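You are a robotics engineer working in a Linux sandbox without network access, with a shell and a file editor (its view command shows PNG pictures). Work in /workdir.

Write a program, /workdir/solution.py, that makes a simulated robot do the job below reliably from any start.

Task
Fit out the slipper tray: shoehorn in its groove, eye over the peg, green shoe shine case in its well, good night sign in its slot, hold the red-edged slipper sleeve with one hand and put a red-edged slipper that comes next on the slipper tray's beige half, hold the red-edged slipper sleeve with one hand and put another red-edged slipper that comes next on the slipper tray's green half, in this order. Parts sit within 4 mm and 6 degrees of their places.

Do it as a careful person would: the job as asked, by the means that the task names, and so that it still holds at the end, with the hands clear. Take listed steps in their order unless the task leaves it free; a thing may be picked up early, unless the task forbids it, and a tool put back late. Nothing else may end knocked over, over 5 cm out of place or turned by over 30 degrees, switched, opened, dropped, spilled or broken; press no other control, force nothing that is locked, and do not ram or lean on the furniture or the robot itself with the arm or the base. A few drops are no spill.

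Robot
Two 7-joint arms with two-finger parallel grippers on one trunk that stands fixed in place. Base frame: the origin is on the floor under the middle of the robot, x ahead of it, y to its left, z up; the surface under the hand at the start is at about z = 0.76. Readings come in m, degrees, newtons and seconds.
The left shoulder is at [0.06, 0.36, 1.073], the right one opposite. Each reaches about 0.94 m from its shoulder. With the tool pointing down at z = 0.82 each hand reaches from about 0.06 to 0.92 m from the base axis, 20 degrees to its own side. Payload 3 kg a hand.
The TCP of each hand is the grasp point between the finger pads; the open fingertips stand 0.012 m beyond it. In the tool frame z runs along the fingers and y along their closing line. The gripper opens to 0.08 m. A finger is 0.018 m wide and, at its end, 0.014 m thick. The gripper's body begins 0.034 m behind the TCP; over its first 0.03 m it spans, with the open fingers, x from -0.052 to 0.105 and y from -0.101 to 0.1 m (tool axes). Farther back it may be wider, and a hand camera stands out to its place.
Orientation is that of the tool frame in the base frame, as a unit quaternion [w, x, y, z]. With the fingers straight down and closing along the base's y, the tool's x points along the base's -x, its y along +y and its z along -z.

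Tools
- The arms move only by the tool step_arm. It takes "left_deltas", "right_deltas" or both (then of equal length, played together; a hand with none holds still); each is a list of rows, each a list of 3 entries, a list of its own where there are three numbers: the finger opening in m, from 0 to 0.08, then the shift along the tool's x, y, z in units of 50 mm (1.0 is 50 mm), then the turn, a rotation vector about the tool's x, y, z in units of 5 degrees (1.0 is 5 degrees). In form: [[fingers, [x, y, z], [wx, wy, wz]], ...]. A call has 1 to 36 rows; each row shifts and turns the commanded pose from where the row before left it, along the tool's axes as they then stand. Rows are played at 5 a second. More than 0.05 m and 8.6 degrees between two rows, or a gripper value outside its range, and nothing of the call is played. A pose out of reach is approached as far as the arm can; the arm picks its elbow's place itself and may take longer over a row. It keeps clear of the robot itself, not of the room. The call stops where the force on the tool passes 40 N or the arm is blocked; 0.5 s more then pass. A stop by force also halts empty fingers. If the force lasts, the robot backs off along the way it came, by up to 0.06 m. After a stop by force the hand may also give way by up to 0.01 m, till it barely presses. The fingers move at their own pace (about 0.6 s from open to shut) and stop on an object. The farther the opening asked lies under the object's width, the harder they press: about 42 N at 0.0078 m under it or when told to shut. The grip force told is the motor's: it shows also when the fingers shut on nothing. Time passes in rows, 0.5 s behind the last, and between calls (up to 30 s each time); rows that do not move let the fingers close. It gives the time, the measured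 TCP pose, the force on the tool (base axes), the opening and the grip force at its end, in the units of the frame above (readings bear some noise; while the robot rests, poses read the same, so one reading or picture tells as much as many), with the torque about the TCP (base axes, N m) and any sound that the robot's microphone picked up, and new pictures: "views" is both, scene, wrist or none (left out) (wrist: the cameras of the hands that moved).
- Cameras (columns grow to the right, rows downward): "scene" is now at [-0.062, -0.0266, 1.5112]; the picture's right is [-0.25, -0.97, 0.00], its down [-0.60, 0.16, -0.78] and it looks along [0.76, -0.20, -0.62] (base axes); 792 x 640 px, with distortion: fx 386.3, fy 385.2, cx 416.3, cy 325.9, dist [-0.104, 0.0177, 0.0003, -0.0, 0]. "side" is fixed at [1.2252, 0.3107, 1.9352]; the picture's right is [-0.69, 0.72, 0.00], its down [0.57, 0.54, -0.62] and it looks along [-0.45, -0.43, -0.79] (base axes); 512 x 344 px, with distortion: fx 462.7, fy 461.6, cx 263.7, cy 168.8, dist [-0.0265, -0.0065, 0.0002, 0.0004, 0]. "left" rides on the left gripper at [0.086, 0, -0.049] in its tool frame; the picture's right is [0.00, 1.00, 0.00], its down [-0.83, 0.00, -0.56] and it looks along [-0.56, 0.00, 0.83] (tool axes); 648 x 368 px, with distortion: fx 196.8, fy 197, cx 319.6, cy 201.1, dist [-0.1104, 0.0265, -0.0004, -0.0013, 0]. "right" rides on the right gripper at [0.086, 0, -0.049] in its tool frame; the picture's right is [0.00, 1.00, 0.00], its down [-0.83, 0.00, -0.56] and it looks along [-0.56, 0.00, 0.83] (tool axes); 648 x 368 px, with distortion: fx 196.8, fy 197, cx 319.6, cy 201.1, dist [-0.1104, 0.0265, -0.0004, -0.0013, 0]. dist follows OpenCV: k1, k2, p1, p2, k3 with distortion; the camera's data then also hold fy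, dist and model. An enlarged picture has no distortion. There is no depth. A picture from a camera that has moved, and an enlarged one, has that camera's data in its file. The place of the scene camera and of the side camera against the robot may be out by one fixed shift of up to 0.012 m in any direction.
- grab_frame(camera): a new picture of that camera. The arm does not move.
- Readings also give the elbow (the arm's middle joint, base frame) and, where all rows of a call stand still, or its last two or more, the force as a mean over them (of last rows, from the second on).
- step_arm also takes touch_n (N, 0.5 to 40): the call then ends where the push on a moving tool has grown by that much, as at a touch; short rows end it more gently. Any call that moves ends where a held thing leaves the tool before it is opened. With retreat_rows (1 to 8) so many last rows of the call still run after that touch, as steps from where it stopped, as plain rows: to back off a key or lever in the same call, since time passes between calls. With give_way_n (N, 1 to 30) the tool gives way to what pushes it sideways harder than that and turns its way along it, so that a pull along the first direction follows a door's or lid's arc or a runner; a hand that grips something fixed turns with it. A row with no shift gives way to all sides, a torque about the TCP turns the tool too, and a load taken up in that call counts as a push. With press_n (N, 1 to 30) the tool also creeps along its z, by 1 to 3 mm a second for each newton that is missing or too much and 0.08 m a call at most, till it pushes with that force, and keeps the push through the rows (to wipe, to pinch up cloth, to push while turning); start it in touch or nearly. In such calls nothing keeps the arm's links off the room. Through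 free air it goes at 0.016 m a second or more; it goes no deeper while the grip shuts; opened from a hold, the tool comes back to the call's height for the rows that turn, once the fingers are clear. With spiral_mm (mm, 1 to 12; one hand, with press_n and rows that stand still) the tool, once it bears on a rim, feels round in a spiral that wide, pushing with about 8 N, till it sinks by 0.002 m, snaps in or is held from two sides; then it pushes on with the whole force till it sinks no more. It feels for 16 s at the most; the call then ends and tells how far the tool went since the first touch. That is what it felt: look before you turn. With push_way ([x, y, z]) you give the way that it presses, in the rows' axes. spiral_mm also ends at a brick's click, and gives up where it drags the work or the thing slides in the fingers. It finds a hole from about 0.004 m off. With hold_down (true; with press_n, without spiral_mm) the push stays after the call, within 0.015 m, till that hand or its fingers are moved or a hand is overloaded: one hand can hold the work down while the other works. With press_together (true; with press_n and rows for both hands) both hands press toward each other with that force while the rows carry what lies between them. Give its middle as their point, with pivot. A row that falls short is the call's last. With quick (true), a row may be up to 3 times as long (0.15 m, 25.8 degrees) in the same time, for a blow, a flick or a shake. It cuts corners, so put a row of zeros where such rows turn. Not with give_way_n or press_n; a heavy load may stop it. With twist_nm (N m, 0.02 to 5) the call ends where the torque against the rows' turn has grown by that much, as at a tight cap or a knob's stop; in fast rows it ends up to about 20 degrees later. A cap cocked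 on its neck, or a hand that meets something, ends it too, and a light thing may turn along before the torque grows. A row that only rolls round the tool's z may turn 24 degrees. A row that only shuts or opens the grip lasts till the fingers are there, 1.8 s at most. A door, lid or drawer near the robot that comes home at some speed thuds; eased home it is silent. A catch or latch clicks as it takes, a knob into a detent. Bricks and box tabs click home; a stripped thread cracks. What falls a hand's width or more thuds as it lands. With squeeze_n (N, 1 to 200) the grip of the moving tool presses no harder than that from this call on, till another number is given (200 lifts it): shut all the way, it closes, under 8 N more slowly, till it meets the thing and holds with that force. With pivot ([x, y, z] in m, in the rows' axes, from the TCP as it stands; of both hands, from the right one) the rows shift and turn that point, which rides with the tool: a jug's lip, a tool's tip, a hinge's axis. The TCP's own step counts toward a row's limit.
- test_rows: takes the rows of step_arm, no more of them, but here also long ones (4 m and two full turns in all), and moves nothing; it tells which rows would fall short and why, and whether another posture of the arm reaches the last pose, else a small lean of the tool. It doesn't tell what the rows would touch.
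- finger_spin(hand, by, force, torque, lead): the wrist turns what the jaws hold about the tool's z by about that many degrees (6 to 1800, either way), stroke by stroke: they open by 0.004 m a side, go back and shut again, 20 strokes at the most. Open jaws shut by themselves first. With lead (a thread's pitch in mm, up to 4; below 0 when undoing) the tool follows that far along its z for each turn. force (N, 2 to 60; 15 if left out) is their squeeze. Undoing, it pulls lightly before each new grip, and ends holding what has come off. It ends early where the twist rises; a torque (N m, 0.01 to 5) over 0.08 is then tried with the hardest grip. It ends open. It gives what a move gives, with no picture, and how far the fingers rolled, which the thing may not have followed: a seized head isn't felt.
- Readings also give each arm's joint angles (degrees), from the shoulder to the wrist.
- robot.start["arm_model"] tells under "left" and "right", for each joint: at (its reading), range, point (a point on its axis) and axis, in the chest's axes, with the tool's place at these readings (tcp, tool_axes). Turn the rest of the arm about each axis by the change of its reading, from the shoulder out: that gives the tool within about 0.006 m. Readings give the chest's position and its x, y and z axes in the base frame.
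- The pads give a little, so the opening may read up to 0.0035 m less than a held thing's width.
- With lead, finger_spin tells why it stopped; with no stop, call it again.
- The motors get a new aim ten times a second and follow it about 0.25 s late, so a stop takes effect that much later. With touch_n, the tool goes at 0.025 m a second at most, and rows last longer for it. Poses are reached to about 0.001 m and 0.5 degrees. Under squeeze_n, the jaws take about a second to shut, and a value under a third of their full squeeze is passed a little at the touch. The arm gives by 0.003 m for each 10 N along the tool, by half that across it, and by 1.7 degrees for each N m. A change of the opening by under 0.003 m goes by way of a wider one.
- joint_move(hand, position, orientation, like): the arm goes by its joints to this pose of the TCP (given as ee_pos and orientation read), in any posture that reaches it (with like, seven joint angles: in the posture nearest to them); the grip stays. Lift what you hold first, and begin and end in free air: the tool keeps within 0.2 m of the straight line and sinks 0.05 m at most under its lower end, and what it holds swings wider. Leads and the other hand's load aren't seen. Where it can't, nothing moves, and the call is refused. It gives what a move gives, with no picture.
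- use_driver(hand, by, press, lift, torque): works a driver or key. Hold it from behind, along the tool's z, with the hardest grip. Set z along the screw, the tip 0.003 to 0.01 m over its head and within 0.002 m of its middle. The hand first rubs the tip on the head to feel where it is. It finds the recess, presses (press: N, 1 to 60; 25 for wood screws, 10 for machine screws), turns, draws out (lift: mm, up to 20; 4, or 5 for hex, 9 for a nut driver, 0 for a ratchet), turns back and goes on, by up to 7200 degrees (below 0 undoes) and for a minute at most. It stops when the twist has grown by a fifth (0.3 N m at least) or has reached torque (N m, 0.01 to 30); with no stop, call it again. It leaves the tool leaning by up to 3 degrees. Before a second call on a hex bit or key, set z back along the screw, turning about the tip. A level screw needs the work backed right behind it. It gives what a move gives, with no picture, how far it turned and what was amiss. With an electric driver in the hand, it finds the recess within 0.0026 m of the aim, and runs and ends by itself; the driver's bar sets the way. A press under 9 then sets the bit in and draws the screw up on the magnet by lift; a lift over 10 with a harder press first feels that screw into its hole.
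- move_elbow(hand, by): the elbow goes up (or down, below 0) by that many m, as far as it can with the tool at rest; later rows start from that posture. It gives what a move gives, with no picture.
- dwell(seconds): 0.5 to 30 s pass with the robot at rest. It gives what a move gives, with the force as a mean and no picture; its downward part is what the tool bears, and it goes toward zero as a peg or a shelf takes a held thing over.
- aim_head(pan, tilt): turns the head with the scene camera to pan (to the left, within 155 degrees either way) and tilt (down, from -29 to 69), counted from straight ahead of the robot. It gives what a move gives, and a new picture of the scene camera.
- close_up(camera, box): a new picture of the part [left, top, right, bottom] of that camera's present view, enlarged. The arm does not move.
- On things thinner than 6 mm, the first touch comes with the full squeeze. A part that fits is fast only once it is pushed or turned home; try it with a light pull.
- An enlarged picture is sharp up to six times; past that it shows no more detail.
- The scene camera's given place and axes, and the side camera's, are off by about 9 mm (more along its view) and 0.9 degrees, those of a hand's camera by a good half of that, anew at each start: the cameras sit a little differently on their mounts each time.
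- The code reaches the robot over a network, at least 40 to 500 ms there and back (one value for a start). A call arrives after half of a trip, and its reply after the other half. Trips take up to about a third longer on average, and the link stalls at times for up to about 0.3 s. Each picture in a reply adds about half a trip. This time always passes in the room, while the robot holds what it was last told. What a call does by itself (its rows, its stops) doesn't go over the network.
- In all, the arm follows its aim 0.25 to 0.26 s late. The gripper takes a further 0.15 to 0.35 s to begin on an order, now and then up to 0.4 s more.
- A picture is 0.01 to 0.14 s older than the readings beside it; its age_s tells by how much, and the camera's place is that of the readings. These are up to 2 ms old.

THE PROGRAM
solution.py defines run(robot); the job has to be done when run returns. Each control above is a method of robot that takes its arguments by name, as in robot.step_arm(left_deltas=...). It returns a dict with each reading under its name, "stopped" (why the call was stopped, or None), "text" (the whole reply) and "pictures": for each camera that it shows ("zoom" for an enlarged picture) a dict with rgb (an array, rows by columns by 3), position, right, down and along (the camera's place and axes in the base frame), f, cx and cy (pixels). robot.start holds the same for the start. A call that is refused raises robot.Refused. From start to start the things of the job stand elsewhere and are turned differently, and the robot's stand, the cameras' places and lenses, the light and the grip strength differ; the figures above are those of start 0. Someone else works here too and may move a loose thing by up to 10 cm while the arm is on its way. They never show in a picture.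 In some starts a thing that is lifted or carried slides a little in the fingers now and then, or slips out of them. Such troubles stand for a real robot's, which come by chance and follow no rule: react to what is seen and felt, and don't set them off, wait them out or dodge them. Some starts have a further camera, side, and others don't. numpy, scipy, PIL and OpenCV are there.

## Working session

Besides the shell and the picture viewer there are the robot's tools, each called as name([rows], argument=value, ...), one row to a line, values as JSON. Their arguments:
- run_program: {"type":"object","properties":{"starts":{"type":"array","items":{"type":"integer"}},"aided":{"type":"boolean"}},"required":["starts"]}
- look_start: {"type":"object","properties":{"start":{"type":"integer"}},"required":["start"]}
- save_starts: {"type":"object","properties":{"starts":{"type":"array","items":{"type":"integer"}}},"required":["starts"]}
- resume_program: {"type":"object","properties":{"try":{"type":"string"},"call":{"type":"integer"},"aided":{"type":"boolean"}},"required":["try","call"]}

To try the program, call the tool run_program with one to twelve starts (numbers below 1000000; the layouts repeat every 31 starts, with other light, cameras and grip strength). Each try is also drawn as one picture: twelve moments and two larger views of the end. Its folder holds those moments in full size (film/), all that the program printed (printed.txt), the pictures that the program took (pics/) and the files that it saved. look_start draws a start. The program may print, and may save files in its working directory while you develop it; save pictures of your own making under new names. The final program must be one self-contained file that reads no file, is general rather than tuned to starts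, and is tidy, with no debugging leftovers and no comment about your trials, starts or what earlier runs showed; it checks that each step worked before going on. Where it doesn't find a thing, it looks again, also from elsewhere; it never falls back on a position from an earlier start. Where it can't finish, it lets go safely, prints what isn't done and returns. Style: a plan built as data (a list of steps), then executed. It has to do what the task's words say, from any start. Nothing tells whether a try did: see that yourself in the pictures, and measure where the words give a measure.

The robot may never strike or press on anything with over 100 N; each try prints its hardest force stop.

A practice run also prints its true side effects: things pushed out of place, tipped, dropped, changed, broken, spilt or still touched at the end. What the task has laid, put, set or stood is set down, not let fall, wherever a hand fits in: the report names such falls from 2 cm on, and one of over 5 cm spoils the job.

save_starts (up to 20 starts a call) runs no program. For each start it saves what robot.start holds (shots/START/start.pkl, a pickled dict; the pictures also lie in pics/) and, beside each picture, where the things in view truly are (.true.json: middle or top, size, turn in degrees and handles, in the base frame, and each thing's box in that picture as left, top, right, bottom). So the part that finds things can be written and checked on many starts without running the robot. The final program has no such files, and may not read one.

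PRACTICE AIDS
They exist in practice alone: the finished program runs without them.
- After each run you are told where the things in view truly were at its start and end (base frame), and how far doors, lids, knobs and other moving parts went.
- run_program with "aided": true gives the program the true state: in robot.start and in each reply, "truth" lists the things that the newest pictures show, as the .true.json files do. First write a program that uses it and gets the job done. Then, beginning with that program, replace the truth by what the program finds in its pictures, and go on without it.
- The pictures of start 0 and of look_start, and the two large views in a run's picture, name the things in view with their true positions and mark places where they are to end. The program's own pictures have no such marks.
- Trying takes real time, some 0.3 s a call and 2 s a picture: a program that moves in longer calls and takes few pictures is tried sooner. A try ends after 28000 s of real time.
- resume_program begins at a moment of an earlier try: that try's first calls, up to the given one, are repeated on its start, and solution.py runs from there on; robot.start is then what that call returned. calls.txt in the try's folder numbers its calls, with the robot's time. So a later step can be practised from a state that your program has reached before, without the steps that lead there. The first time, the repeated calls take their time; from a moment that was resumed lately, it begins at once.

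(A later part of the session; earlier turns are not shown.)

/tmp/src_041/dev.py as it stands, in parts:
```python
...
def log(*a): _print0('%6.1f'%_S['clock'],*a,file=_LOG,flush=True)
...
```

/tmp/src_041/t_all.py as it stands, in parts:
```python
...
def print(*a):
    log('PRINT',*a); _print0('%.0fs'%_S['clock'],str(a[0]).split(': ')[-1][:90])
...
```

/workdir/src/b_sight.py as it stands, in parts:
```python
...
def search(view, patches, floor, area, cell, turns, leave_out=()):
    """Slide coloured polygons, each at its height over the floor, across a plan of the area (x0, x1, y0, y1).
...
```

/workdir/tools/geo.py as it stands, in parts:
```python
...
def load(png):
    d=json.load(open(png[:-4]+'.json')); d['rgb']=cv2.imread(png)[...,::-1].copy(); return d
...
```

```bash
cd /workdir && cat src/e_slippers.py; cat src/dev.py src/t_all.py src/t_drop.py; cat tools/b.sh
```

```text
# ---------------------------------------------------------------- the slippers

# In the sleeve's frame: where its film is pinched, and where that pinch is then held,
# raised to make the mouth gape and drawn back to make room in front of it.
FILM_PINCH = tool((0.284, 0, 0.045), 180)
FILM_HELD = tool((0.354, 0, 0.11), 180)
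FILM_SQUEEZE = 16
MOUTH_ROOM = np.array([[(0.002, -0.06, 0), (0.12, 0.06, 0.1)]])
HEEL_INSIDE, HEEL_OUTSIDE, TOE_OUTSIDE, MOUTH = 0.12, 0.035, 0.03, 0.085

# The fingertips' way onto a heel, as (ahead, height): through the open air, or low under the lip of the film and then up.
ONTO_BARE_HEEL = [(-0.065, 0.038), (0.014, 0.038)]
ONTO_COVERED_HEEL = [(-0.075, 0.021), (-0.03, 0.021), (-0.018, 0.034), (0.014, 0.034)]

# The heel tapers, so it creeps forward in the fingers: once as they shut, and once more on the way to the tray.
HEEL_GRIP, HEEL_SQUEEZE, HEEL_CREEP = tool((0.004, 0, TIP)), 20, frame((0.002, 0, 0))
BESIDE_HEEL = box((0.004, 0.01, 0.016), (-0.052, 0.052), (0,))
SAGGING = (0.01, 0.01, 0.0005, 0.005, 0.05, 0.2)
LYING = (0.01, 0.01, 0.01, 0.03, 0.1, 0.2)

# A slipper swings in the grip on its heel, so it is led with its toe trailing. A station of that way is
# (ahead, aside, turn, slope): the toe's place and the slipper's turn, counted from its seat, and how steep it stands.
STEEP, SHALLOW, TOE_LAG = 40, 18, 0.0025


def stations_between(start, goal, pace):
    leg = np.subtract(goal, start)
    count = int(max(norm(leg[:2]) / pace, abs(leg[2:]).max() / 8)) + 1
    return list(np.linspace(start, goal, count + 1)[1:])


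class Job(Fitter):
    """Also lays out the slippers."""

    def __init__(self, robot):
        super().__init__(robot)
        self.sleeve_home, self.sleeve_stand, self.heel = None, None, None

    def find_sleeve(self):
        """Look down on the sleeve. Once it has been handled, only its closed end is as it was."""
        for _ in range(2):
            self.travel(self.in_reach(self.places[SLEEVE] @ tool((0.03, 0, 0.2), 180, 42)), rest=1)
            view = self.look()[0]
            if not self.note(view, SLEEVE):
                return view
            if self.sleeve_home is not None:
                self.places[SLEEVE] = scan(view, SLEEVE_END, self.sleeve_home, (0.12, 0.08), range(-20, 21, 4), cell=0.003)[0]
                return view
            self.survey(SLEEVE)
        raise Setback("the slipper sleeve cannot be made out")

    def pinch_film(self):
        """Press the left fingertips on the film and gather a fold. The squeeze only builds up on film if it is asked for."""
        arm = self.left
        arm.feel(0.035, pace=0.004)
        arm.press(6, rest=4)
        arm.opening = 0.0
        arm.press(6, rest=6, squeeze_n=FILM_SQUEEZE)
        if arm.squeeze < FILM_SQUEEZE / 2:
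            arm.grip(0.03, rows=3)

    def hold_sleeve(self):
        """Pinch the sleeve's closed end with the left hand and raise it."""
        arm = self.left
        arm.opening, self.right.opening = 0.03, 0.0
        if arm.pose[2, 3] < LEFT_REST[2, 3] - 0.01:
            arm.move(at_height(arm.aim, self.table + 0.2), LEFT_REST)
        before = self.find_sleeve()
        sleeve = self.places[SLEEVE]
        arm.move(shifted(sleeve @ FILM_PINCH, z=0.1), sleeve @ FILM_PINCH, rest=2)
        (was, _), (now, share) = (fit([view], SLEEVE.edges, sleeve, (0.008, 0.004, 0.002), tolerance=SLEEVE.tolerance)
                                  for view in (before, self.look()[0]))
        if apart(now, was)[0] > 0.01 or (share < 0.4 and self.sleeve_home is None):
            raise Setback("the slipper sleeve does not lie where it was seen")
        self.pinch_film()
        self.check_hold()
        if self.sleeve_home is None:
            self.sleeve_home = sleeve
            for back in np.arange(0, 0.1, 0.005):
                self.sleeve_stand = sleeve @ frame((back, 0, 0))
                if gap(MOUTH_ROOM, self.sleeve_stand, self.obstacles(SLEEVE)) > 0:
                    break
            self.heel = self.sleeve_stand @ frame((HEEL_INSIDE, 0, 0))
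        goal = self.sleeve_stand @ FILM_HELD
        arm.move(at_height(shifted(arm.aim, *0.3 * (goal - arm.aim)[:3, 3]), goal[2, 3]), goal, pace=0.015)
        self.places[SLEEVE] = goal @ inv(at_height(FILM_PINCH, FILM_HELD[2, 3]))
        self.check_hold()

    def check_hold(self):
        if not self.left.holds:
            raise Setback("the sleeve is not in the left hand")

    def in_sleeve(self, pose):
        """How far along the sleeve a pose lies, if it is in line with it; else far ahead of it."""
        along, across, _ = (inv(self.sleeve_stand) @ pose)[:3, 3]
        return along if abs(across) < 0.08 else -1.0

    def heel_guesses(self, slipper):
        yield self.heel
        try:
            self.survey(slipper)
            yield self.places.pop(slipper)
        except Setback:
            pass
        for along in (0.08, -0.04, -0.16):
            yield self.sleeve_stand @ frame((along, 0, 0))

    def find_heel(self, slipper):
        """Look down on the heel of the next slipper, first where it is expected. Gives the pictures."""
        self.right.opening = 0.0
        for guess in self.heel_guesses(slipper):
            guess = frame((*guess[:2, 3], self.table + SOLE / 2), heading(guess))
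            self.travel(self.in_reach(guess @ tool((-0.05, 0, 0.11), 180, 30)), rest=1)
            views = self.look(carry(guess, box((-0.05, 0.09), (-0.06, 0.06), (0,))))
            pose, share = best_of((fit(views, HEEL, pose, (0.004, 0.002), SAGGING, slipper.tolerance)
                                   for pose in scan(views[0], HEEL, guess, (0.08, 0.06), range(-24, 25, 6))[:3]), 0.7)
            if share > 0.7:
                self.heel = frame(pose[:3, 3], heading(pose))
                return views
        raise Setback("no slipper's heel is to be seen")

    def is_bare(self, view):
        """Whether the heel lies clear of the film, with room for the fingers beside it."""
        beside = np.median(redness(view, carry(at_height(self.heel, self.table), BESIDE_HEEL)).reshape(-1, 2), axis=0)
        return self.in_sleeve(self.heel) < (0.06 if beside.min() > 0.28 else 0.0)

    def drag_heel(self):
        """Reach into the sleeve's mouth, press on the heel with shut fingers and draw it out."""
        arm, depth = self.right, self.in_sleeve(self.heel)
        heel = frame((*self.heel[:2, 3], self.table), heading(self.sleeve_stand))
        drag = -max(depth - HEEL_OUTSIDE, 0.02) * heel[:3, 0]
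        first, *rest = (heel @ tool((ahead, 0, height), 180, 30)
                        for ahead, height in (ONTO_COVERED_HEEL if depth > MOUTH else ONTO_BARE_HEEL))
        arm.move(at_height(first, self.table + 0.04), first)
        arm.move(*rest, pace=0.008)
        arm.feel(0.025, force=2)
        arm.press(7, rest=4)
        on_heel = arm.pose[2, 3]
        arm.press(7, shifted(arm.aim, *drag), pace=0.006)
        if arm.pose[2, 3] > on_heel - 0.006:
            self.heel = shifted(heel, *drag)
        arm.nudge(*heel[:3, :3] @ (-0.01, 0, 0.02), pace=0.01)
        self.check_hold()

    def pinch_heel(self, slipper, views):
        """Take the heel by its sides, low enough to hold it and high enough to miss what lies under it.
        The fingers barely span it, so they come down behind it and slide on."""
        arm, behind = self.right, shifted(HEEL_GRIP, x=-0.01, z=-0.001)
        arm.opening = WIDE_OPEN
        self.travel(self.in_reach(self.heel @ shifted(behind, z=0.05), spare=0.004), rest=1)
        views = views + self.look(carry(self.heel, HEEL[:, :3]))
        pose, share = fit(views, HEEL, self.heel, (0.005, 0.003, 0.0015), LYING, tolerance=0.0004)
        if share < 0.6:
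            raise Setback("the heel does not stay where it is seen")
        self.heel = frame((*pose[:2, 3], max(pose[2, 3], self.table)), heading(pose))
        above = self.heel @ shifted(behind, z=0.011)
        arm.move(above, pace=0.02)
        arm.trim(above)
        touched = arm.feel(0.011, pace=0.0015)
        if arm.pose[2, 3] > above[2, 3] - 0.0075:
            raise Setback("the fingers met something on their way down to the heel")
        height = max(arm.aim[2, 3] + 0.0006 * touched, self.table + TIP + 0.0005)
        arm.move(at_height(arm.aim, height), at_height(self.heel @ HEEL_GRIP, height), pace=0.004)
        arm.grip(0.0, rows=4, squeeze_n=HEEL_SQUEEZE)
        if not 0.062 < arm.width < 0.0785:
            raise Setback("the fingers did not close on the heel")
        self.held, self.in_hand = slipper, inv(at_height(HEEL_GRIP, arm.pose[2, 3] - self.heel[2, 3])) @ HEEL_CREEP

    def station(self):
        """The station at which the held slipper is."""
        heel = inv(self.places[TRAY] @ self.held.seat) @ self.right.pose @ self.in_hand
        slope = np.degrees(np.arcsin(min(heel[2, 3] / SLIPPER_LENGTH, 1)))
        toe = carry(frame(heel[:3, 3], heading(heel), slope), (SLIPPER_LENGTH, 0, 0))
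        return np.array([toe[0] - SLIPPER_LENGTH, toe[1], heading(heel), slope])

    def slipper_at(self, station):
        ahead, aside, turn, slope = station
        toe = self.places[TRAY] @ self.held.seat @ frame((SLIPPER_LENGTH + ahead, aside, 0), turn, slope)
        return toe @ frame((-SLIPPER_LENGTH, 0, 0))

    def lead(self, *stations, pace=0.02):
        """Lead the held slipper through the stations, with the hand tilted half as much as the slipper."""
        way = [station for leg in zip((self.station(), *stations), stations) for station in stations_between(*leg, 3 * pace)]
        self.right.move(*(self.in_reach(self.slipper_at(station) @ frame(tilt=-station[3] / 2) @ inv(self.in_hand), 0.006)
                          for station in way), pace=pace)

    def draw_out(self):
        """Raise the heel, going backward till the toe has left the sleeve."""
        start = self.station()
        inside = max(self.in_sleeve(self.slipper_at(start)) + SLIPPER_LENGTH - TOE_OUTSIDE - 0.025, 0)

        def backed(distance, slope):
            return np.r_[start[:2] - distance * frame(yaw=start[2])[:2, 0], start[2], slope]

        for distance, slope, pace in ((0.01, start[3] + 3.5, 0.008), (0.01 + 0.45 * inside, 13, 0.015)):
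            self.lead(backed(distance, slope), pace=pace)
            if inside:
                self.check_hold()
        self.lead(backed(0.01 + inside, 26), backed(0.025 + inside, STEEP), pace=0.015)

    def route(self):
        """The shortest way for the toe round what stands on the desk: aside, back, and across to its half."""
        start, points = self.station(), self.obstacles(SLEEVE, *SLIPPERS, over=0.012)
        past = -np.sign(start[1]) * TOE_LAG
        ways = [np.array([start, (start[0], aside, 0, STEEP), (ahead, aside, 0, STEEP), (ahead, past, 0, STEEP)])
                for aside, ahead in product(start[1] + np.arange(0, 0.15, 0.015), -np.arange(0.015, 0.2, 0.015))]
        ways.sort(key=lambda way: abs(np.diff(way[:, :2], axis=0)).sum() - way[-1, 0])

        def room(way):
            stations = [station for leg in zip(way, way[1:]) for station in stations_between(*leg, 0.015)]
            return min(gap(self.held.boxes, self.slipper_at(station), points) for station in stations)

        return best_of(((way[1:], room(way)) for way in ways), 0.009)[0]

    def over_half(self, height):
        """The tool pose that has the held heel over its place, leaning no more than the reach asks for."""
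        for roll in range(0, -10, -1):
            pose = self.places[TRAY] @ self.held.seat @ frame((0, 0, height), roll=roll) @ inv(self.in_hand)
            if self.right.spare_reach(pose) > 0.008:
                break
        return pose

    def bring_to_half(self):
        """Lead the slipper onto its half of the mat, lower it and slide it forward."""
        *way, last = self.route()
        self.lead(*way, last)
        self.in_hand = self.in_hand @ HEEL_CREEP
        self.lead((last[0] - 0.01, 0, 0, SHALLOW), (-0.005, 0, 0, 3), pace=0.015)

    def put_down(self, depth):
        """Lower what the right hand holds till it rests, and let go."""
        arm = self.right
        arm.feel(depth, force=2, pace=0.0015 if depth < 0.02 else 0.004)
        if self.held in SLIPPERS:
            self.heel, self.held = arm.pose @ self.in_hand, None
            arm.grip(WIDE_OPEN, rows=3)
            arm.nudge(*self.heel[:3, :3] @ (-0.008, 0, 0.002), pace=0.004)
        else:
            self.held = None
            arm.grip(min(arm.width + 0.014, WIDE_OPEN), rows=3)
        arm.nudge(z=0.05, pace=0.02)

    def lies_right(self, slipper):
        seat = self.places[TRAY] @ slipper.seat
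        self.travel(self.in_reach(looking(carry(seat, (0.1, 0, 0)), 0.24, 90, 20)), rest=1)
        views = self.look(carry(seat, INSOLE[:, :3]))
        laid = frame((*self.heel[:2, 3], seat[2, 3]), heading(self.heel))
        self.heel, share = best_of((fit(views, INSOLE, laid @ frame(yaw=turn), (0.008, 0.004, 0.002), FREE, slipper.tolerance)
                                    for turn in (0, 6, -6)), 0.75)
        for view, corners in product(views, slipper.corners(self.heel)):
            view.hide(corners)
        self.check_tray(views)
        off = inv(self.places[TRAY] @ slipper.seat) @ self.heel
        return share > 0.6 and norm(carry(off, (0.13, 0, 0))[:2] - (0.13, 0)) < 0.004 and abs(heading(off)) < 4

    def lay_slipper(self, slipper):
        self.draw_tray()
        if not self.left.holds:
            self.hold_sleeve()
        for _ in range(4):
            views = self.find_heel(slipper)
            if self.is_bare(views[0]):
                break
            self.drag_heel()
        else:
            raise Setback("the heel does not come out of the sleeve")
        self.pinch_heel(slipper, views)
        if np.all(np.less(apart(self.heel, self.places[TRAY] @ slipper.seat), (0.04, 20))):
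            self.right.nudge(z=0.01, pace=0.005)
        else:
            self.draw_out()
            self.bring_to_half()
        self.right.move(self.over_half(0.005), pace=0.004)
        self.right.trim(self.over_half(0.005))
        self.put_down(0.006)
        if not self.lies_right(slipper):
            raise Setback(f"the {slipper.name} does not lie right")
        self.places[slipper] = self.heel
        self.in_tray.add(slipper)
        self.heel = self.sleeve_stand @ frame((0.07, 0, 0))

    def return_sleeve(self):
        """Lay the sleeve down where it was."""
        arm = self.left
        if arm.holds:
            arm.move(at_height(self.sleeve_home @ FILM_PINCH, arm.aim[2, 3]), self.sleeve_home @ FILM_PINCH, pace=0.015)
            arm.feel(0.026, pace=0.004)
        arm.grip(0.04, rows=3)
        arm.move(at_height(arm.aim, LEFT_REST[2, 3]), pace=0.03)

    def regroup(self):
        """After a setback: note what the right hand has lost, lay down a slipper that it still has, and get it clear."""
        arm = self.right
        if self.held in SLIPPERS:
            flat = self.station() * (1, 1, 1, 0)
            if arm.holds:
                self.lead(flat + (-0.01, 0, 0, 3), pace=0.015)
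                self.put_down(0.022)
            else:
                self.heel, self.held = self.slipper_at(flat), None
        if not arm.holds:
            self.held = None
        if not self.held:
            if arm.opening == 0 and arm.width > 0.0007:
                arm.grip(min(arm.width + 0.014, WIDE_OPEN), rows=3)
            arm.move(at_height(arm.aim, max(arm.aim[2, 3], self.table + 0.09)), pace=0.02)

    def withdraw(self):
        """Let go of everything and bring both hands clear."""
        self.regroup()
        if self.held:
            self.put_down(lowest(self.held.boxes, self.right.pose @ self.in_hand) - self.table + 0.005)
        self.return_sleeve()
        self.travel(RIGHT_REST)


# ---------------------------------------------------------------- the plan

@dataclass
class Step:
    """An action that raises a Setback unless it has worked, and a remedy that goes before each further try."""
    text: str
    action: callable
    arguments: tuple = ()
    tries: int = 7
    remedy: callable = None


PLAN = [
    Step("find the slipper tray", Job.calibrate, tries=3),
    Step("find the shoehorn, the case, the sign and the sleeve", Job.find_things, tries=2),
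    Step("put the shoehorn in its groove, eye over the peg", Job.fit_part, (HORN,)),
    Step("put the shoe shine case in its well", Job.fit_part, (CASE,)),
    Step("put the good night sign in its slot", Job.fit_part, (SIGN,), remedy=Job.raise_sign),
    Step("hold the sleeve and put a slipper on the beige half", Job.lay_slipper, (BEIGE_SLIPPER,)),
    Step("hold the sleeve and put a slipper on the green half", Job.lay_slipper, (GREEN_SLIPPER,)),
]


def carry_out(job, step):
    """Try the step till it has worked. False if it never does."""
    for attempt in range(step.tries):
        try:
            if attempt:
                job.regroup()
            if attempt and step.remedy:
                step.remedy(job)
            step.action(job, *step.arguments)
            return True
        except (Setback, job.robot.Refused) as setback:
            print(f"{step.text}: {setback}")
    return False


def run(robot):
    job = Job(robot)
    for number, step in enumerate(PLAN):
        if not carry_out(job, step):
            print("Not done:", "; ".join(rest.text for rest in PLAN[number:]))
            break
    else:
        print("The slipper tray is fitted out.")
    carry_out(job, Step("bring the hands clear", Job.withdraw, tries=3))


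# ================================================================ DEV
import pickle as _pk, traceback as _tb, sys as _sys, time as _time
np.set_printoptions(suppress=True,precision=1,linewidth=220)
_LOG=open('log.txt','w'); _S={'truth':{}, 'n':0,'clock':0,'views':[], 'all':[]}
_print0=print
def log(*a): _print0('%6.1f'%_S['clock'],*a,file=_LOG,flush=True)
def p6(P): return np.r_[P[:3,3]*1e3,turn_of(P)]
def tp(P): return np.r_[P[:3,3]*1e3,tool_angles(P)]
class _Rob:
    def __init__(s,r): s._r=r; s.start=r.start; s.Refused=r.Refused
    def __getattr__(s,n):
        f=getattr(s._r,n)
        def g(**k):
            r=f(**k); _S['n']+=1; _S['clock']=r.get('clock',_S['clock'])
            if r.get('truth'):
                seen=set()
                for t in r['truth']:
                    nm=t['name']
                    if nm=='red-edged slipper':
                        if nm not in seen: _S['truth'][nm]=[]
                        _S['truth'][nm].append(t); seen.add(nm)
                    else: _S['truth'][nm]=t
            who=_sys._getframe(1); names=[]
            while who and len(names)<5: names.append(who.f_code.co_name); who=who.f_back
            if n=='step_arm':
                for sd in('left','right'):
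                    if sd+'_deltas' in k:
                        A=Arm(None,sd,r)
                        log('  #%d'%_S['n'],'<'.join(x for x in names if x not in('play','_play')),sd[0],len(k[sd+'_deltas']),tp(A.pose),'F',r[sd+'_wrist_force'],'w%.1f/%.1f g%.0f/%.0f'%(r['left_grip_width']*1e3,r['right_grip_width']*1e3,r['left_grip_force'],r['right_grip_force']),'q',np.round(r[sd+'_joint angles']).astype(int).tolist(),('STOP '+r['stopped'][:70]) if r['stopped'] else '', 'SOUND '+r['text'].split('sound')[1][:60] if 'sound' in r['text'] else '')
            elif n=='test_rows':
                if 'every row is in reach' not in r['text']: log('  #%d test'%_S['n'],r['text'][:200].replace('\n',' '))
            return r
        return g
_fit0=fit
def fit(views,edges,pose,reaches,*a,**k):
    P,sh=_fit0(views,edges,pose,reaches,*a,**k); who=_sys._getframe(1).f_code.co_name
    if who not in('spot','calibrate'):
        log('    fit',who,'#%d'%_S['n'],'share %.2f'%sh,'change',p6(inv(pose)@P),'at',p6(P))
        for v in views: v.marks=getattr(v,'marks',[])+[(v.edges(edges,P,0.001),P,k.get('tolerance',0.00012))]
        for i,v in enumerate(views):
            im=np.clip(v.picture['rgb'][...,::-1]*1.4,0,255).astype(np.uint8).copy()
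            for sg,Q,tol in v.marks:
                if len(sg[0]):
                    for u,m in zip(v.pixels(carry(Q,sg[0])),abs(v.misses(sg,Q,tol))): cv2.circle(im,(int(round(u[0]*16)),int(round(u[1]*16))),16,(0,255,255) if m<2.5 else (255,0,0),-1,cv2.LINE_AA,4)
            cv2.imwrite('v%03d_%d.jpg'%(v.n,i),im)
    return P,sh
_look0=Desk.look
def _look(self,*a,**k):
    V=_look0(self,*a,**k); who=_sys._getframe(1).f_code.co_name
    for v in V:
        v.n=_S['n']; _S['all'].append((who,_S['n'],{**{a:b for a,b in v.picture.items() if a!='rgb'},'jpg':cv2.imencode('.jpg',v.picture['rgb'],[1,97])[1]},self.right.pose,self.right.width+1*bool(self.held),(self.mount,self.offset,self.cast),dict(_S['truth'])))
    return V
Desk.look=_look
_spot0=Desk.spot
def _spot(self,view,thing,*a):
    P=_spot0(self,view,thing,*a); log('    spot',thing.name,None if P is None else p6(P)); return P
Desk.spot=_spot
def truth(*names):
    for n in names:
        t=_S['truth'].get(n)
        for t in (t if isinstance(t,list) else [t]):
            if t: log('    TRUE',{k:v for k,v in t.items() if k not in('size','box')})
def slips():
    out=[]
    for t in _S['truth'].get('red-edged slipper',[]):
        cs=np.array(t['corners']); i=min((norm(cs[i]-cs[(i+1)%4]),i) for i in range(4))[1]
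        heel=(cs[i]+cs[(i+1)%4])/2; toe=(cs[(i+2)%4]+cs[(i+3)%4])/2; u=toe-heel
        out.append((heel,np.degrees(np.arctan2(u[1],u[0]))))
        log('    SLIP heel',heel*1e3,'toe',toe*1e3,'yaw %.1f'%out[-1][1],'mid',t['centre'],'roll %.0f'%(1e3*(cs[i]-cs[(i+1)%4])[2]))
    t=_S['truth'].get('red-edged slipper sleeve')
    if t: log('    SLEEVE',t['centre'],np.round(np.array(t.get('corners',[0]))*1e3).astype(int).tolist())
    return out
def dump(): _pk.dump(_S['all'],open('views.pkl','wb'))
_play0=Arm.play
def _play(self,rows,**k):
    aim=self.aim
    for _,s,t in rows: aim=aim@twist(np.r_[np.multiply(s,0.05),np.radians(t)*5])
    r=_play0(self,rows,**k)
    if _S.get('lag',1): log('        lag',(self.pose-aim)[:3,3]*1e3,turn_of(self.pose@inv(aim)))
    return r
Arm.play=_play
_run0=run
def print(*a):
    log('PRINT',*a); _print0('%.0fs'%_S['clock'],str(a[0]).split(': ')[-1][:90])
_co0=carry_out
def carry_out(job,step):
    log('==',step.text); _S['job']=job; r=_co0(job,step)
    return r
def _wrap(name):
    f=getattr(Job,name)
    def g(self,*a,**k):
        r=f(self,*a,**k)
        log('  --',name,r if isinstance(r,(bool,np.bool_)) else '', 'heel',None if self.heel is None else p6(self.heel))
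        if name in('find_heel','lies_right'): slips()
        return r
    setattr(Job,name,g)
for _n in ('find_heel','is_bare','pinch_heel','lies_right'): _wrap(_n)
_red0=redness
def redness(v,p):
    r=_red0(v,p); log('    redness',np.round(r*100)); return r
def run(robot):
    _S['lag']=0; _S['hash']=int(abs(robot.start['left_ee_pos'][0])*1e4+abs(robot.start['right_ee_pos'][1])*1e4+abs(robot.start['right_ee_pos'][2])*1e4); log('HASH',_S['hash']%4)
    try: _run0(_Rob(robot))
    except Exception: log(_tb.format_exc()); _print0(_tb.format_exc())
    _print0('clock',_S['clock']); dump()
# deliberate drops in rigid-only tries
import random as _rnd
_mv0=Arm.move
def _drop_move(self,*way,**k):
    job=_S['job']; D=_S['drop']
    if self.side=='right' and job.held is D[0] and D[1] is not None and _sys._getframe(1).f_code.co_name=='travel':
        track=self.track(way); n=max(1,int(D[1]*(len(track)-1))); D[1]=None
        self.play(self.rows(track[:n+1][-37:]) if n<36 else self.rows(track[:n+1]))
        w=self.width; self.opening=min(w+0.006,0.08); self.play(self.still(4)); self.opening=0.0; self.play(self.still(5)); lag=_rnd.randrange(5)
        if track[n+1:n+1+lag]: self.play(self.rows([self.aim]+track[n+1:n+1+lag]))
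        log('DROP',D[0].name,tp(self.pose),'part',p6(self.pose@job.in_hand)); job.robot.grab_frame(camera='scene'); truth(D[2])
        t=_S['truth'].get(D[2]); _print0('DROP',D[2],np.round((self.pose@job.in_hand@D[0].middle)[:3,3],3).tolist(),'->',t and (t['centre'],t['yaw'],t['tilt'],t['foot_top_z']))
        raise Setback('dropped')
    return _mv0(self,*way,**k)
def run(robot):
    _S['lag']=0; h=int(abs(robot.start['left_ee_pos'][0])*1e4+abs(robot.start['right_ee_pos'][1])*1e4+abs(robot.start['right_ee_pos'][2])*1e4); _rnd.seed(h+SEED)
    job=Job(_Rob(robot)); _S['job']=job; _S['drop']=[None,None,None]; Arm.move=_drop_move
    try:
        for step in PLAN[:2]: carry_out(job,step)
        for step,n in zip(PLAN[2:5],('shoehorn','shoe shine case','good night sign')):
            part=step.arguments[0]
            if part.name not in DROPS and part.name not in ALSO: continue
            _S['drop']=[part,(0.15+0.85*_rnd.random()) if part.name in DROPS else None,n]; step.tries=5
            ok=carry_out(job,step); _print0('OK' if ok else 'FAILED',n); truth(n)
            if not ok: job.regroup()
            if job.held: break
    except Exception: log(_tb.format_exc()); _print0(_tb.format_exc())
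    dump()
SEED=2; DROPS=("shoehorn","shoe shine case","good night sign"); ALSO=()

#!/bin/bash
cd /workdir; cat src/a_base.py src/b_sight.py src/c_things.py src/d_job.py $(ls src/e_*.py 2>/dev/null) "${@/#/src/}" > solution.py; python3 tools/smoke.py ${N:-3} 2>&1 | tail -25; wc -l solution.py
```

```bash
cd /workdir && ls; ls tries 2>/dev/null | tail -12; cat tools/s.sh tools/ep.sh; cat tools/smoke.py
```

```text
data
exp1.py
lib0.py
log.txt
pics
runs
shots
solution.py
src
start0
tools
view
#!/bin/bash
# s.sh run from-pattern n [grep -v pattern]
awk -v p="$2" '$0~p{f=1} f' /workdir/runs/$1/log.txt | sed -e 's/ q \[[^]]*\]//' -e 's/  */ /g' -e 's/\[ /[/g' -e 's,STOP stopped in,STOP,' -e 's,the force on the tool changed by as mu[a-z]*,touch,' -e 's,(right hand): ,,' -e 's/<g[<a-z_]*//' -e 's/<lay_slipper[<a-z_]*//' -e 's/^ *//' -e 's/ mid \[[^]]*\]//' -e 's/PRINT hold the sleeve and put a slipper on the/PRINT/' | grep -vE "${4:-^$}" | cut -c1-${W:-150} | head -${3:-60}
#!/bin/bash
# ep.sh run nth-DROP lines
awk -v n=$2 '/ DROP /{c++} c>=n' /workdir/runs/$1/log.txt | sed -e 's/ q \[[^]]*\]//' -e 's/  */ /g' -e 's/\[ /[/g' -e 's/ F \[[^]]*\]//' | awk '!(/ fit / && $6<0.55 && $5=="share")' | cut -c1-${W:-150} | head -${3:-40}
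# kinematic fake robot: runs the code paths of solution.py with stubbed sight, with and without random setbacks
import os,pickle,sys,random,types,io,contextlib,traceback,numpy as np; os.chdir('/tmp')
from scipy.spatial.transform import Rotation
M=types.ModuleType('sol'); sys.modules['sol']=M; G=M.__dict__; exec(compile(open('/workdir/solution.py').read(),'solution.py','exec'),G)
ST=pickle.load(open('/workdir/shots/0/start.pkl','rb')); frame,twist=G['frame'],G['twist']
P={'p':0.0}; bad=lambda k=1:random.random()<k*P['p']
def up(name,var):
    f=sys._getframe(1)
    while f:
        if f.f_code.co_name==name: return f.f_locals.get(var,True)
        f=f.f_back
class R:
    fake=True
    class Refused(Exception): pass
    def __init__(s):
        s.start=ST; s.r={k:v for k,v in ST.items() if k not in('pictures','truth')}; s.pose={h:G['Arm'](None,h,ST).pose for h in('left','right')}; s.held=0
    def step_arm(s,**k):
        stop=None
        for h in('left','right'):
            for o,sh,t in k.get(h+'_deltas',[]):
                assert 0<=o<=0.08 and np.linalg.norm(sh)<=1.0001 and np.linalg.norm(t)<=1.72,(o,sh,t)
                s.pose[h]=s.pose[h]@twist(np.r_[np.multiply(sh,0.05),np.radians(t)*5]); w=o
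                if o==0 and h=='left': w=0 if bad() else 0.0015
                if h=='right':
                    if o>0: s.held=0
                    elif 'squeeze_n' in k: s.held=0.07 if up('pinch_heel','x') else (up('pick','width') or 0.07)-0.001
                    elif s.held and bad(0.03): s.held=0; stop='the held thing left the tool'
                    w=o or s.held
                s.r[h+'_grip_width']=w; s.r[h+'_grip_force']=30*(o==0)
            if h+'_deltas' in k: assert 1<=len(k[h+'_deltas'])<=36,len(k[h+'_deltas'])
            s.r[h+'_ee_pos']=s.pose[h][:3,3].tolist(); x,y,z,w=Rotation.from_matrix(s.pose[h][:3,:3]).as_quat(); s.r[h+'_orientation']=[w,x,y,z]
        return {**s.r,'stopped':stop or ('touch' if 'touch_n' in k and bad() else None),'text':''}
    def test_rows(s,**k): return {'text':'every row is in reach'}
    def grab_frame(s,camera):
        C=s.pose['right']@G['CAMERA_IN_TOOL']; p={**ST['pictures']['right'],'position':C[:3,3],'right':C[:3,0],'down':C[:3,1],'along':C[:3,2]}
        return {'pictures':{'right':p,'zoom':p},'text':''}
    def close_up(s,camera,box):
        assert 0<=box[0]<box[2]<=648 and 0<=box[1]<box[3]<=368,box; return s.grab_frame(camera)
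W={G['TRAY']:frame((0.826,-0.325,0.76)),G['HORN']:frame((0.48,-0.2,0.76),15),G['CASE']:frame((0.63,-0.3,0.76),8),G['SIGN']:frame((0.632,-0.166,0.7648),-7),G['SLEEVE']:frame((0.59,-0.085,0.76),90)}
def cal(self):
    self.left.move(G['LEFT_REST']); self.survey(G['TRAY'],G['HORN'],G['CASE'],G['SIGN'],G['SLEEVE'])
G['Desk'].spot=lambda self,v,t,*a,**k:None if bad() else self.places.get(t,W.get(t,frame((0.7,-0.3,0.76))))
G['fit']=lambda v,e,p,*a,**k:(p,0.0 if bad() else 1.0)
sc=G['scan']; G['scan']=lambda v,e,p,*a,**k:(sc(v,e,p,*a,**k),[p])[1]
G['redness']=lambda v,p:np.ones(len(p))
G['PLAN'][0].action=cal
G['_FAKE']=True
if 'dump' in G: G['dump']=lambda:0; G['_spot0']=None
for seed in range(int(sys.argv[1]) if len(sys.argv)>1 else 3):
    random.seed(seed); P['p']=0.15*bool(seed); o=io.StringIO()
    with contextlib.redirect_stdout(o): G['run'](R())
    t=o.getvalue()
    if 'Traceback' in t: print(t[t.index('Traceback'):][-900:]); break
    print(seed,len(t.splitlines()),[l[:70] for l in t.splitlines() if 'Not done' in l or 'fitted' in l or not seed])
```

```bash
cd /workdir && ls runs | tail -14; f=$(ls -d runs/041*105* | head -1); grep -n "PRINT\|DROP" $f/log.txt | cut -c1-170 | head -30; python3 - <<'E'
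import pickle
s=pickle.load(open('shots/0/start.pkl','rb'))
m=s['arm_model']['right']
print(m.keys() if isinstance(m,dict) else m)
for j in (m['joints'] if 'joints' in m else []): print(j)
E
```

```text
040_start104
040_start67
040_start68
040_start78
040_start80
040_start83
041_start105
041_start106
041_start107
041_start108
041_start109
041_start110
041_start111
041_start112
75:  61.2 DROP shoehorn [ 853.1 -144.9  818.8  179.5   25.2   -0.4] part [ 895.6 -145.1  798.8    0.1   -0.    -0.3]
77:  61.2 PRINT put the shoehorn in its groove, eye over the peg: dropped
137: 100.7 PRINT put the shoehorn in its groove, eye over the peg: the fingers met something on their way down to the shoehorn
143: 106.1 PRINT put the shoehorn in its groove, eye over the peg: the fingers met something on their way down to the shoehorn
149: 112.2 PRINT put the shoehorn in its groove, eye over the peg: the fingers met something on their way down to the shoehorn
155: 118.7 PRINT put the shoehorn in its groove, eye over the peg: the fingers met something on their way down to the shoehorn
169: 136.7 DROP shoe shine case [ 674.2 -186.5  869.9   12.7   12.     0.2] part [ 673.6 -186.6  846.5    0.2    0.3   12.9]
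171: 136.7 PRINT put the shoe shine case in its well: dropped
317: 176.8 PRINT put the shoe shine case in its well: the shoe shine case is nowhere to be seen
463: 216.5 PRINT put the shoe shine case in its well: the shoe shine case is nowhere to be seen
609: 257.1 PRINT put the shoe shine case in its well: the shoe shine case is nowhere to be seen
755: 297.1 PRINT put the shoe shine case in its well: the shoe shine case is nowhere to be seen
940: 377.8 DROP good night sign [ 815.5 -288.3  840.   179.6   35.9    0.2] part [ 812.  -288.4  800.6   -0.1    4.3   -0.5]
942: 377.8 PRINT put the good night sign in its slot: dropped
945: 379.8 PRINT put the good night sign in its slot: the right arm did not arrive: out of reach
948: 381.5 PRINT put the good night sign in its slot: the right arm did not arrive: out of reach
951: 383.1 PRINT put the good night sign in its slot: the right arm did not arrive: out of reach
954: 384.8 PRINT put the good night sign in its slot: the right arm did not arrive: out of reach
dict_keys(['at', 'range', 'point', 'axis', 'slides', 'tcp', 'tool_axes'])
```

```bash
cd /workdir && f=runs/041_start105/log.txt; grep -n " q \[" $f | awk -F: '$1>740' | sed -e 's/  */ /g' -e 's/ F \[[^]]*\]//' -e 's/<[a-z_<]* r / /' -e 's/ w[0-9./]* g[0-9/]*//'| cut -c1-130 | head -48; python3 - <<'E'
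import pickle
s=pickle.load(open('shots/0/start.pkl','rb'))
m=s['arm_model']['right']; print(m['range'])
E
```

```text
743: 278.7 #179 move 11 [ 660.5 -199.7 1053.3 -0.7 21.8 -0.4] q [16, 28, -4, 79, 6, 94, 12] 
745: 281.0 #181 move 6 [ 615.5 -419.8 1054.6 0.5 24.8 0.6] q [4, 19, -11, 94, 1, 93, -8] 
747: 284.4 #183 move 11 [ 571.7 26.3 1049.2 24.9 15.2 -0.3] q [30, 28, 8, 81, -1, 87, 13] 
749: 287.4 #185 move 9 [ 599.7 -153.1 1053.1 90.1 24.8 0.2] q [19, 13, 9, 104, -24, 77, -53] 
751: 293.3 #187 move 23 [ 600. 67.8 1042.6 -90.2 42.1 0.1] q [33, 18, 0, 107, 54, 44, 86] 
753: 297.1 #189 move 13 [ 722.9 -250.6 1024.5 0.1 0.2 0. ] q [15, 24, -7, 92, 3, 64, 7] 
757: 298.5 #191 move 1 [ 722.9 -249.9 1024.4 0.1 0.2 0. ] q [15, 24, -7, 92, 3, 64, 8] 
759: 304.0 #193 move 23 [ 638. -226.4 853.6 179.7 40.7 0.3] q [13, 26, -4, 119, -133, 7, -38] 
780: 308.0 #196 move 2 [ 667. -255.9 860.8 179.6 40.6 0.2] q [10, 28, -5, 113, -134, 3, -40] 
808: 317.6 #199 move 13 [ 725.2 -192.2 852.5 89.9 24.8 -0. ] q [25, 44, -7, 86, -21, 61, -58] 
817: 320.3 #201 move 6 [ 723.3 -368.2 852.3 89.9 24.9 0.1] q [15, 38, -12, 99, -23, 49, -69] 
826: 323.1 #203 move 6 [ 805.4 -204.6 852.8 89.9 24.8 -0. ] q [21, 61, -7, 55, -18, 72, -66] 
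835: 325.7 #205 move 5 [ 841.8 -368.8 852.6 89.9 24.9 0.1] q [9, 63, -9, 54, -19, 67, -77] 
844: 329.4 #207 move 11 [ 659.9 -200.1 1053. -0.3 21.8 -0.3] q [22, 29, -12, 79, 10, 94, 10] 
846: 332.9 #209 move 6 [ 615.6 -420.2 1053.6 0.2 25. 0.1] q [12, 20, -21, 94, 3, 93, -9] 
848: 337.3 #211 move 11 [ 571.3 26.9 1050. 25. 15.1 -0.2] q [38, 27, -3, 81, 4, 86, 10] 
850: 341.6 #214 move 9 [ 705.5 -108.8 855.6 91. 40.4 0.2] q [34, 54, -6, 69, -30, 80, -50] 
871: 345.9 #217 move 2 [ 675.7 -138.9 863.1 90.7 40.2 -0.1] q [33, 45, -6, 84, -32, 74, -47] 
899: 355.6 #221 move 11 [ 647.2 -226.8 854.4 179.7 39.9 -0.1] q [18, 28, -10, 116, -134, 3, -36] 
920: 359.8 #224 move 2 [ 675.4 -255.9 861.4 179.6 39.9 -0.2] q [14, 30, -10, 110, -135, 0, -37] 
932: 363.8 #227 move 2 [ 644.8 -227.9 839.9 180.1 29.1 0.3] q [42, 40, -40, 108, -119, -19, -40] 
933: 366.3 #228 feel 9 [ 645.2 -226.6 805.1 180.2 29.2 0.4] q [34, 40, -30, 108, -117, -13, -45] 
934: 368.2 #229 grip 2 [ 645.2 -226.6 805.2 180.2 29.2 0.4] q [34, 40, -30, 108, -117, -13, -45] 
935: 369.4 #230 move 3 [ 645. -225.8 820.7 180.2 29.2 0.4] q [38, 40, -36, 108, -117, -16, -43] 
936: 371.6 #231 _drop_move 4 [ 764.5 -269.1 839.3 180.1 33.7 0.3] q [32, 60, -46, 78, -114, -31, -36] 
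937: 373.4 #232 _drop_move 4 [ 764.5 -269.1 839.2 180.1 33.7 0.3] q [32, 60, -46, 78, -114, -31, -36] 
938: 376.1 #233 _drop_move 5 [ 764.5 -269.1 839.2 180.1 33.7 0.3] q [32, 60, -46, 78, -114, -31, -36] 
939: 377.8 #234 _drop_move 3 [ 815.5 -288.3 840. 179.6 35.9 0.2] q [14, 67, -18, 46, -163, -33, 1] 
943: 378.9 #236 move 1 [ 815.1 -288. 850.8 179.6 35.9 0.2] q [14, 66, -18, 46, -163, -34, 0] 
944: 379.8 #237 move 13 [ 815.2 -288. 850.9 179.6 35.9 0.2] q [14, 66, -18, 46, -163, -34, 0] 
946: 380.6 #238 move 1 [ 815.2 -288. 850.9 179.6 35.9 0.2] q [14, 66, -18, 46, -163, -34, 0] 
947: 381.5 #239 move 13 [ 814.1 -287.2 851.9 178.8 36.3 0.3] q [15, 65, -19, 48, -163, -33, 2] 
949: 382.3 #240 move 1 [ 814.3 -287.2 852. 178.8 36.3 0.3] q [15, 65, -19, 48, -163, -33, 2] 
950: 383.1 #241 move 12 [ 813.2 -287.2 853. 177.5 36.4 -0.3] q [15, 65, -20, 49, -162, -32, 3] 
952: 384.0 #242 move 1 [ 813.2 -287.2 852.8 177.5 36.4 -0.3] q [15, 65, -20, 49, -162, -32, 3] 
953: 384.8 #243 move 12 [ 813.1 -286.8 853.7 176.8 36.2 -0.4] q [15, 65, -20, 49, -162, -33, 4] 
956: 385.6 #244 move 1 [ 813.2 -286.9 853.7 176.8 36.2 -0.4] q [15, 65, -20, 49, -162, -33, 4] 
[[-164.0, 164.0], [-99.0, 99.0], [-164.0, 164.0], [6.0, 174.0], [-164.0, 164.0], [-33.0, 179.0], [-209.0, 119.0]]
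```

```bash
cd /workdir && python3 - <<'E'
import re,glob,numpy as np
R=np.array([[-164.0, 164.0], [-99.0, 99.0], [-164.0, 164.0], [6.0, 174.0], [-164.0, 164.0], [-33.0, 179.0], [-209.0, 119.0]])
for f in sorted(glob.glob('runs/04[01]*/log.txt')):
    Q=np.array([eval(m.group(1)) for l in open(f) if ' r ' in l for m in [re.search(r' q (\[[^]]*\])',l)] if m])
    print(f[5:17],np.minimum(Q-R[:,0],R[:,1]-Q).min(0).astype(int),'q6min',Q[:,5].min())
E
grep -n "joint_move" -r runs/*/calls.txt 2>/dev/null | head -2; head -3 runs/041_start105/calls.txt | cut -c1-200; grep -n "DROP\|PRINT" runs/041_start1{06,07,08,09,10,11}/log.txt | grep DROP | cut -c1-140
```

```text
040_start100 [121  17 136  34  50  49  15] q6min 16
040_start101 [113  21 134  34  55  44  10] q6min 11
040_start102 [131  22 126  35  15  38  34] q6min 5
040_start103 [138  19 132  34  13  39  28] q6min 6
040_start104 [131  19 124  34  10  22  30] q6min -11
040_start67/ [76 19 95 35 76 15  0] q6min -18
040_start68/ [ 84  19 123  34  53  47   0] q6min 14
040_start78/ [122  17 135  33  42  25  16] q6min -8
040_start80/ [133  20 132  33  50  49  34] q6min 16
040_start83/ [130  22 132  34  25  41  33] q6min 8
041_start105 [122  32 118  40   1  -1  31] q6min -34
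041_start106 [131  27 130  32  43  32  30] q6min -1
041_start107 [133  19 131  34  65  48  18] q6min 15
041_start108 [101  21 136  34  32  29   5] q6min -4
041_start109 [122  21 134  40  41  24  31] q6min -9
041_start110 [130  18 122  37  50  33  29] q6min 0
041_start111 [137  29 133  48  49  40  29] q6min 7
041_start112 [ 98  19 129  34  69  23  30] q6min -10
1 3.0 s step_arm
2 4.8 s step_arm
3 4.9 s grab_frame
runs/041_start106/log.txt:45:  55.7 DROP shoehorn [ 627.9 -276.   864.3  -82.5   -0.     8. ] part [ 637.8 -330.8  845.     0.    -0.   -82.
runs/041_start106/log.txt:176: 177.4 DROP shoe shine case [ 734.6 -147.5  827.2   -0.6   12.2    0.2] part [ 734.7 -147.4  803.4   -0.1    0
runs/041_start106/log.txt:775: 354.2 DROP good night sign [ 775.7 -247.6  841.3  177.1   40.2    0. ] part [ 775.3 -247.6  801.8   -0.1   -0
runs/041_start107/log.txt:53:  59.4 DROP shoehorn [787.5  -6.4 865.7 138.3  25.    0.1] part [827.7 -42.4 846.1  -0.2  -0.1 -41.6]
runs/041_start107/log.txt:108: 130.5 DROP shoe shine case [647.1   4.5 825.  171.4  11.9   0.4] part [647.6   4.3 800.7  -0.3   0.1  -8.6]
runs/041_start107/log.txt:173: 179.1 DROP good night sign [ 919.7 -176.4  838.5  179.    40.3   -0.5] part [ 920.  -176.1  798.     0.2   -0
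runs/041_start108/log.txt:57:  70.7 DROP shoehorn [561.4 -79.9 835.4 -45.8   0.2   7.9] part [524.3 -37.8 815.5   0.4  -0.1 134. ]
runs/041_start108/log.txt:132: 159.8 DROP shoe shine case [700.1  46.8 864.7  89.2  11.8   0.5] part [699.9  46.4 840.3   0.3   0.2  -1. ]
runs/041_start108/log.txt:216: 242.4 DROP good night sign [ 845.8 -141.1  841.5  184.3   40.    -0. ] part [ 845.  -141.1  801.8   -0.2    0
runs/041_start109/log.txt:105:  75.5 DROP shoehorn [771.  -31.2 834.7 184.9  24.6  -0.2] part [825.2 -26.4 814.6   0.1   0.    5.1]
runs/041_start109/log.txt:248: 201.5 DROP shoe shine case [701.1  50.4 869.8  86.9  11.9   0.4] part [700.9  49.3 845.8  -0.2   0.2  -3.1]
runs/041_start109/log.txt:1017: 448.7 DROP good night sign [741.6 -59.  869.9 176.   40.4  -0.2] part [742.  -58.9 830.4   0.2  -0.6  -3.6]
runs/041_start110/log.txt:51:  54.2 DROP shoehorn [649.7 -54.  868.5 196.6  24.8  -0.3] part [700.1 -38.8 845.8   0.1   0.2  16.8]
runs/041_start110/log.txt:150: 142.7 DROP shoe shine case [708.4  -6.  823.9  88.1  12.3  -0.2] part [708.5  -6.4 799.7  -0.1  -0.   -1.7]
runs/041_start110/log.txt:752: 311.5 DROP good night sign [ 817.7 -172.6  844.1  175.3   44.6    0.1] part [ 820.  -172.8  804.1   -0.3   -4
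runs/041_start111/log.txt:70:  53.4 DROP shoehorn [ 586.1 -125.2  866.   107.7   25.2    0.3] part [ 602.4 -177.   846.5   -0.2    0.1  -72.
runs/041_start111/log.txt:140: 104.5 DROP shoe shine case [ 661.8 -229.2  873.8  -10.7   11.9    0. ] part [ 661.1 -229.1  848.9    0.2   -0
runs/041_start111/log.txt:238: 154.5 DROP good night sign [ 924.4 -273.7  839.4  178.6   40.2   -0.1] part [ 923.4 -273.6  799.9   -0.    -0
```

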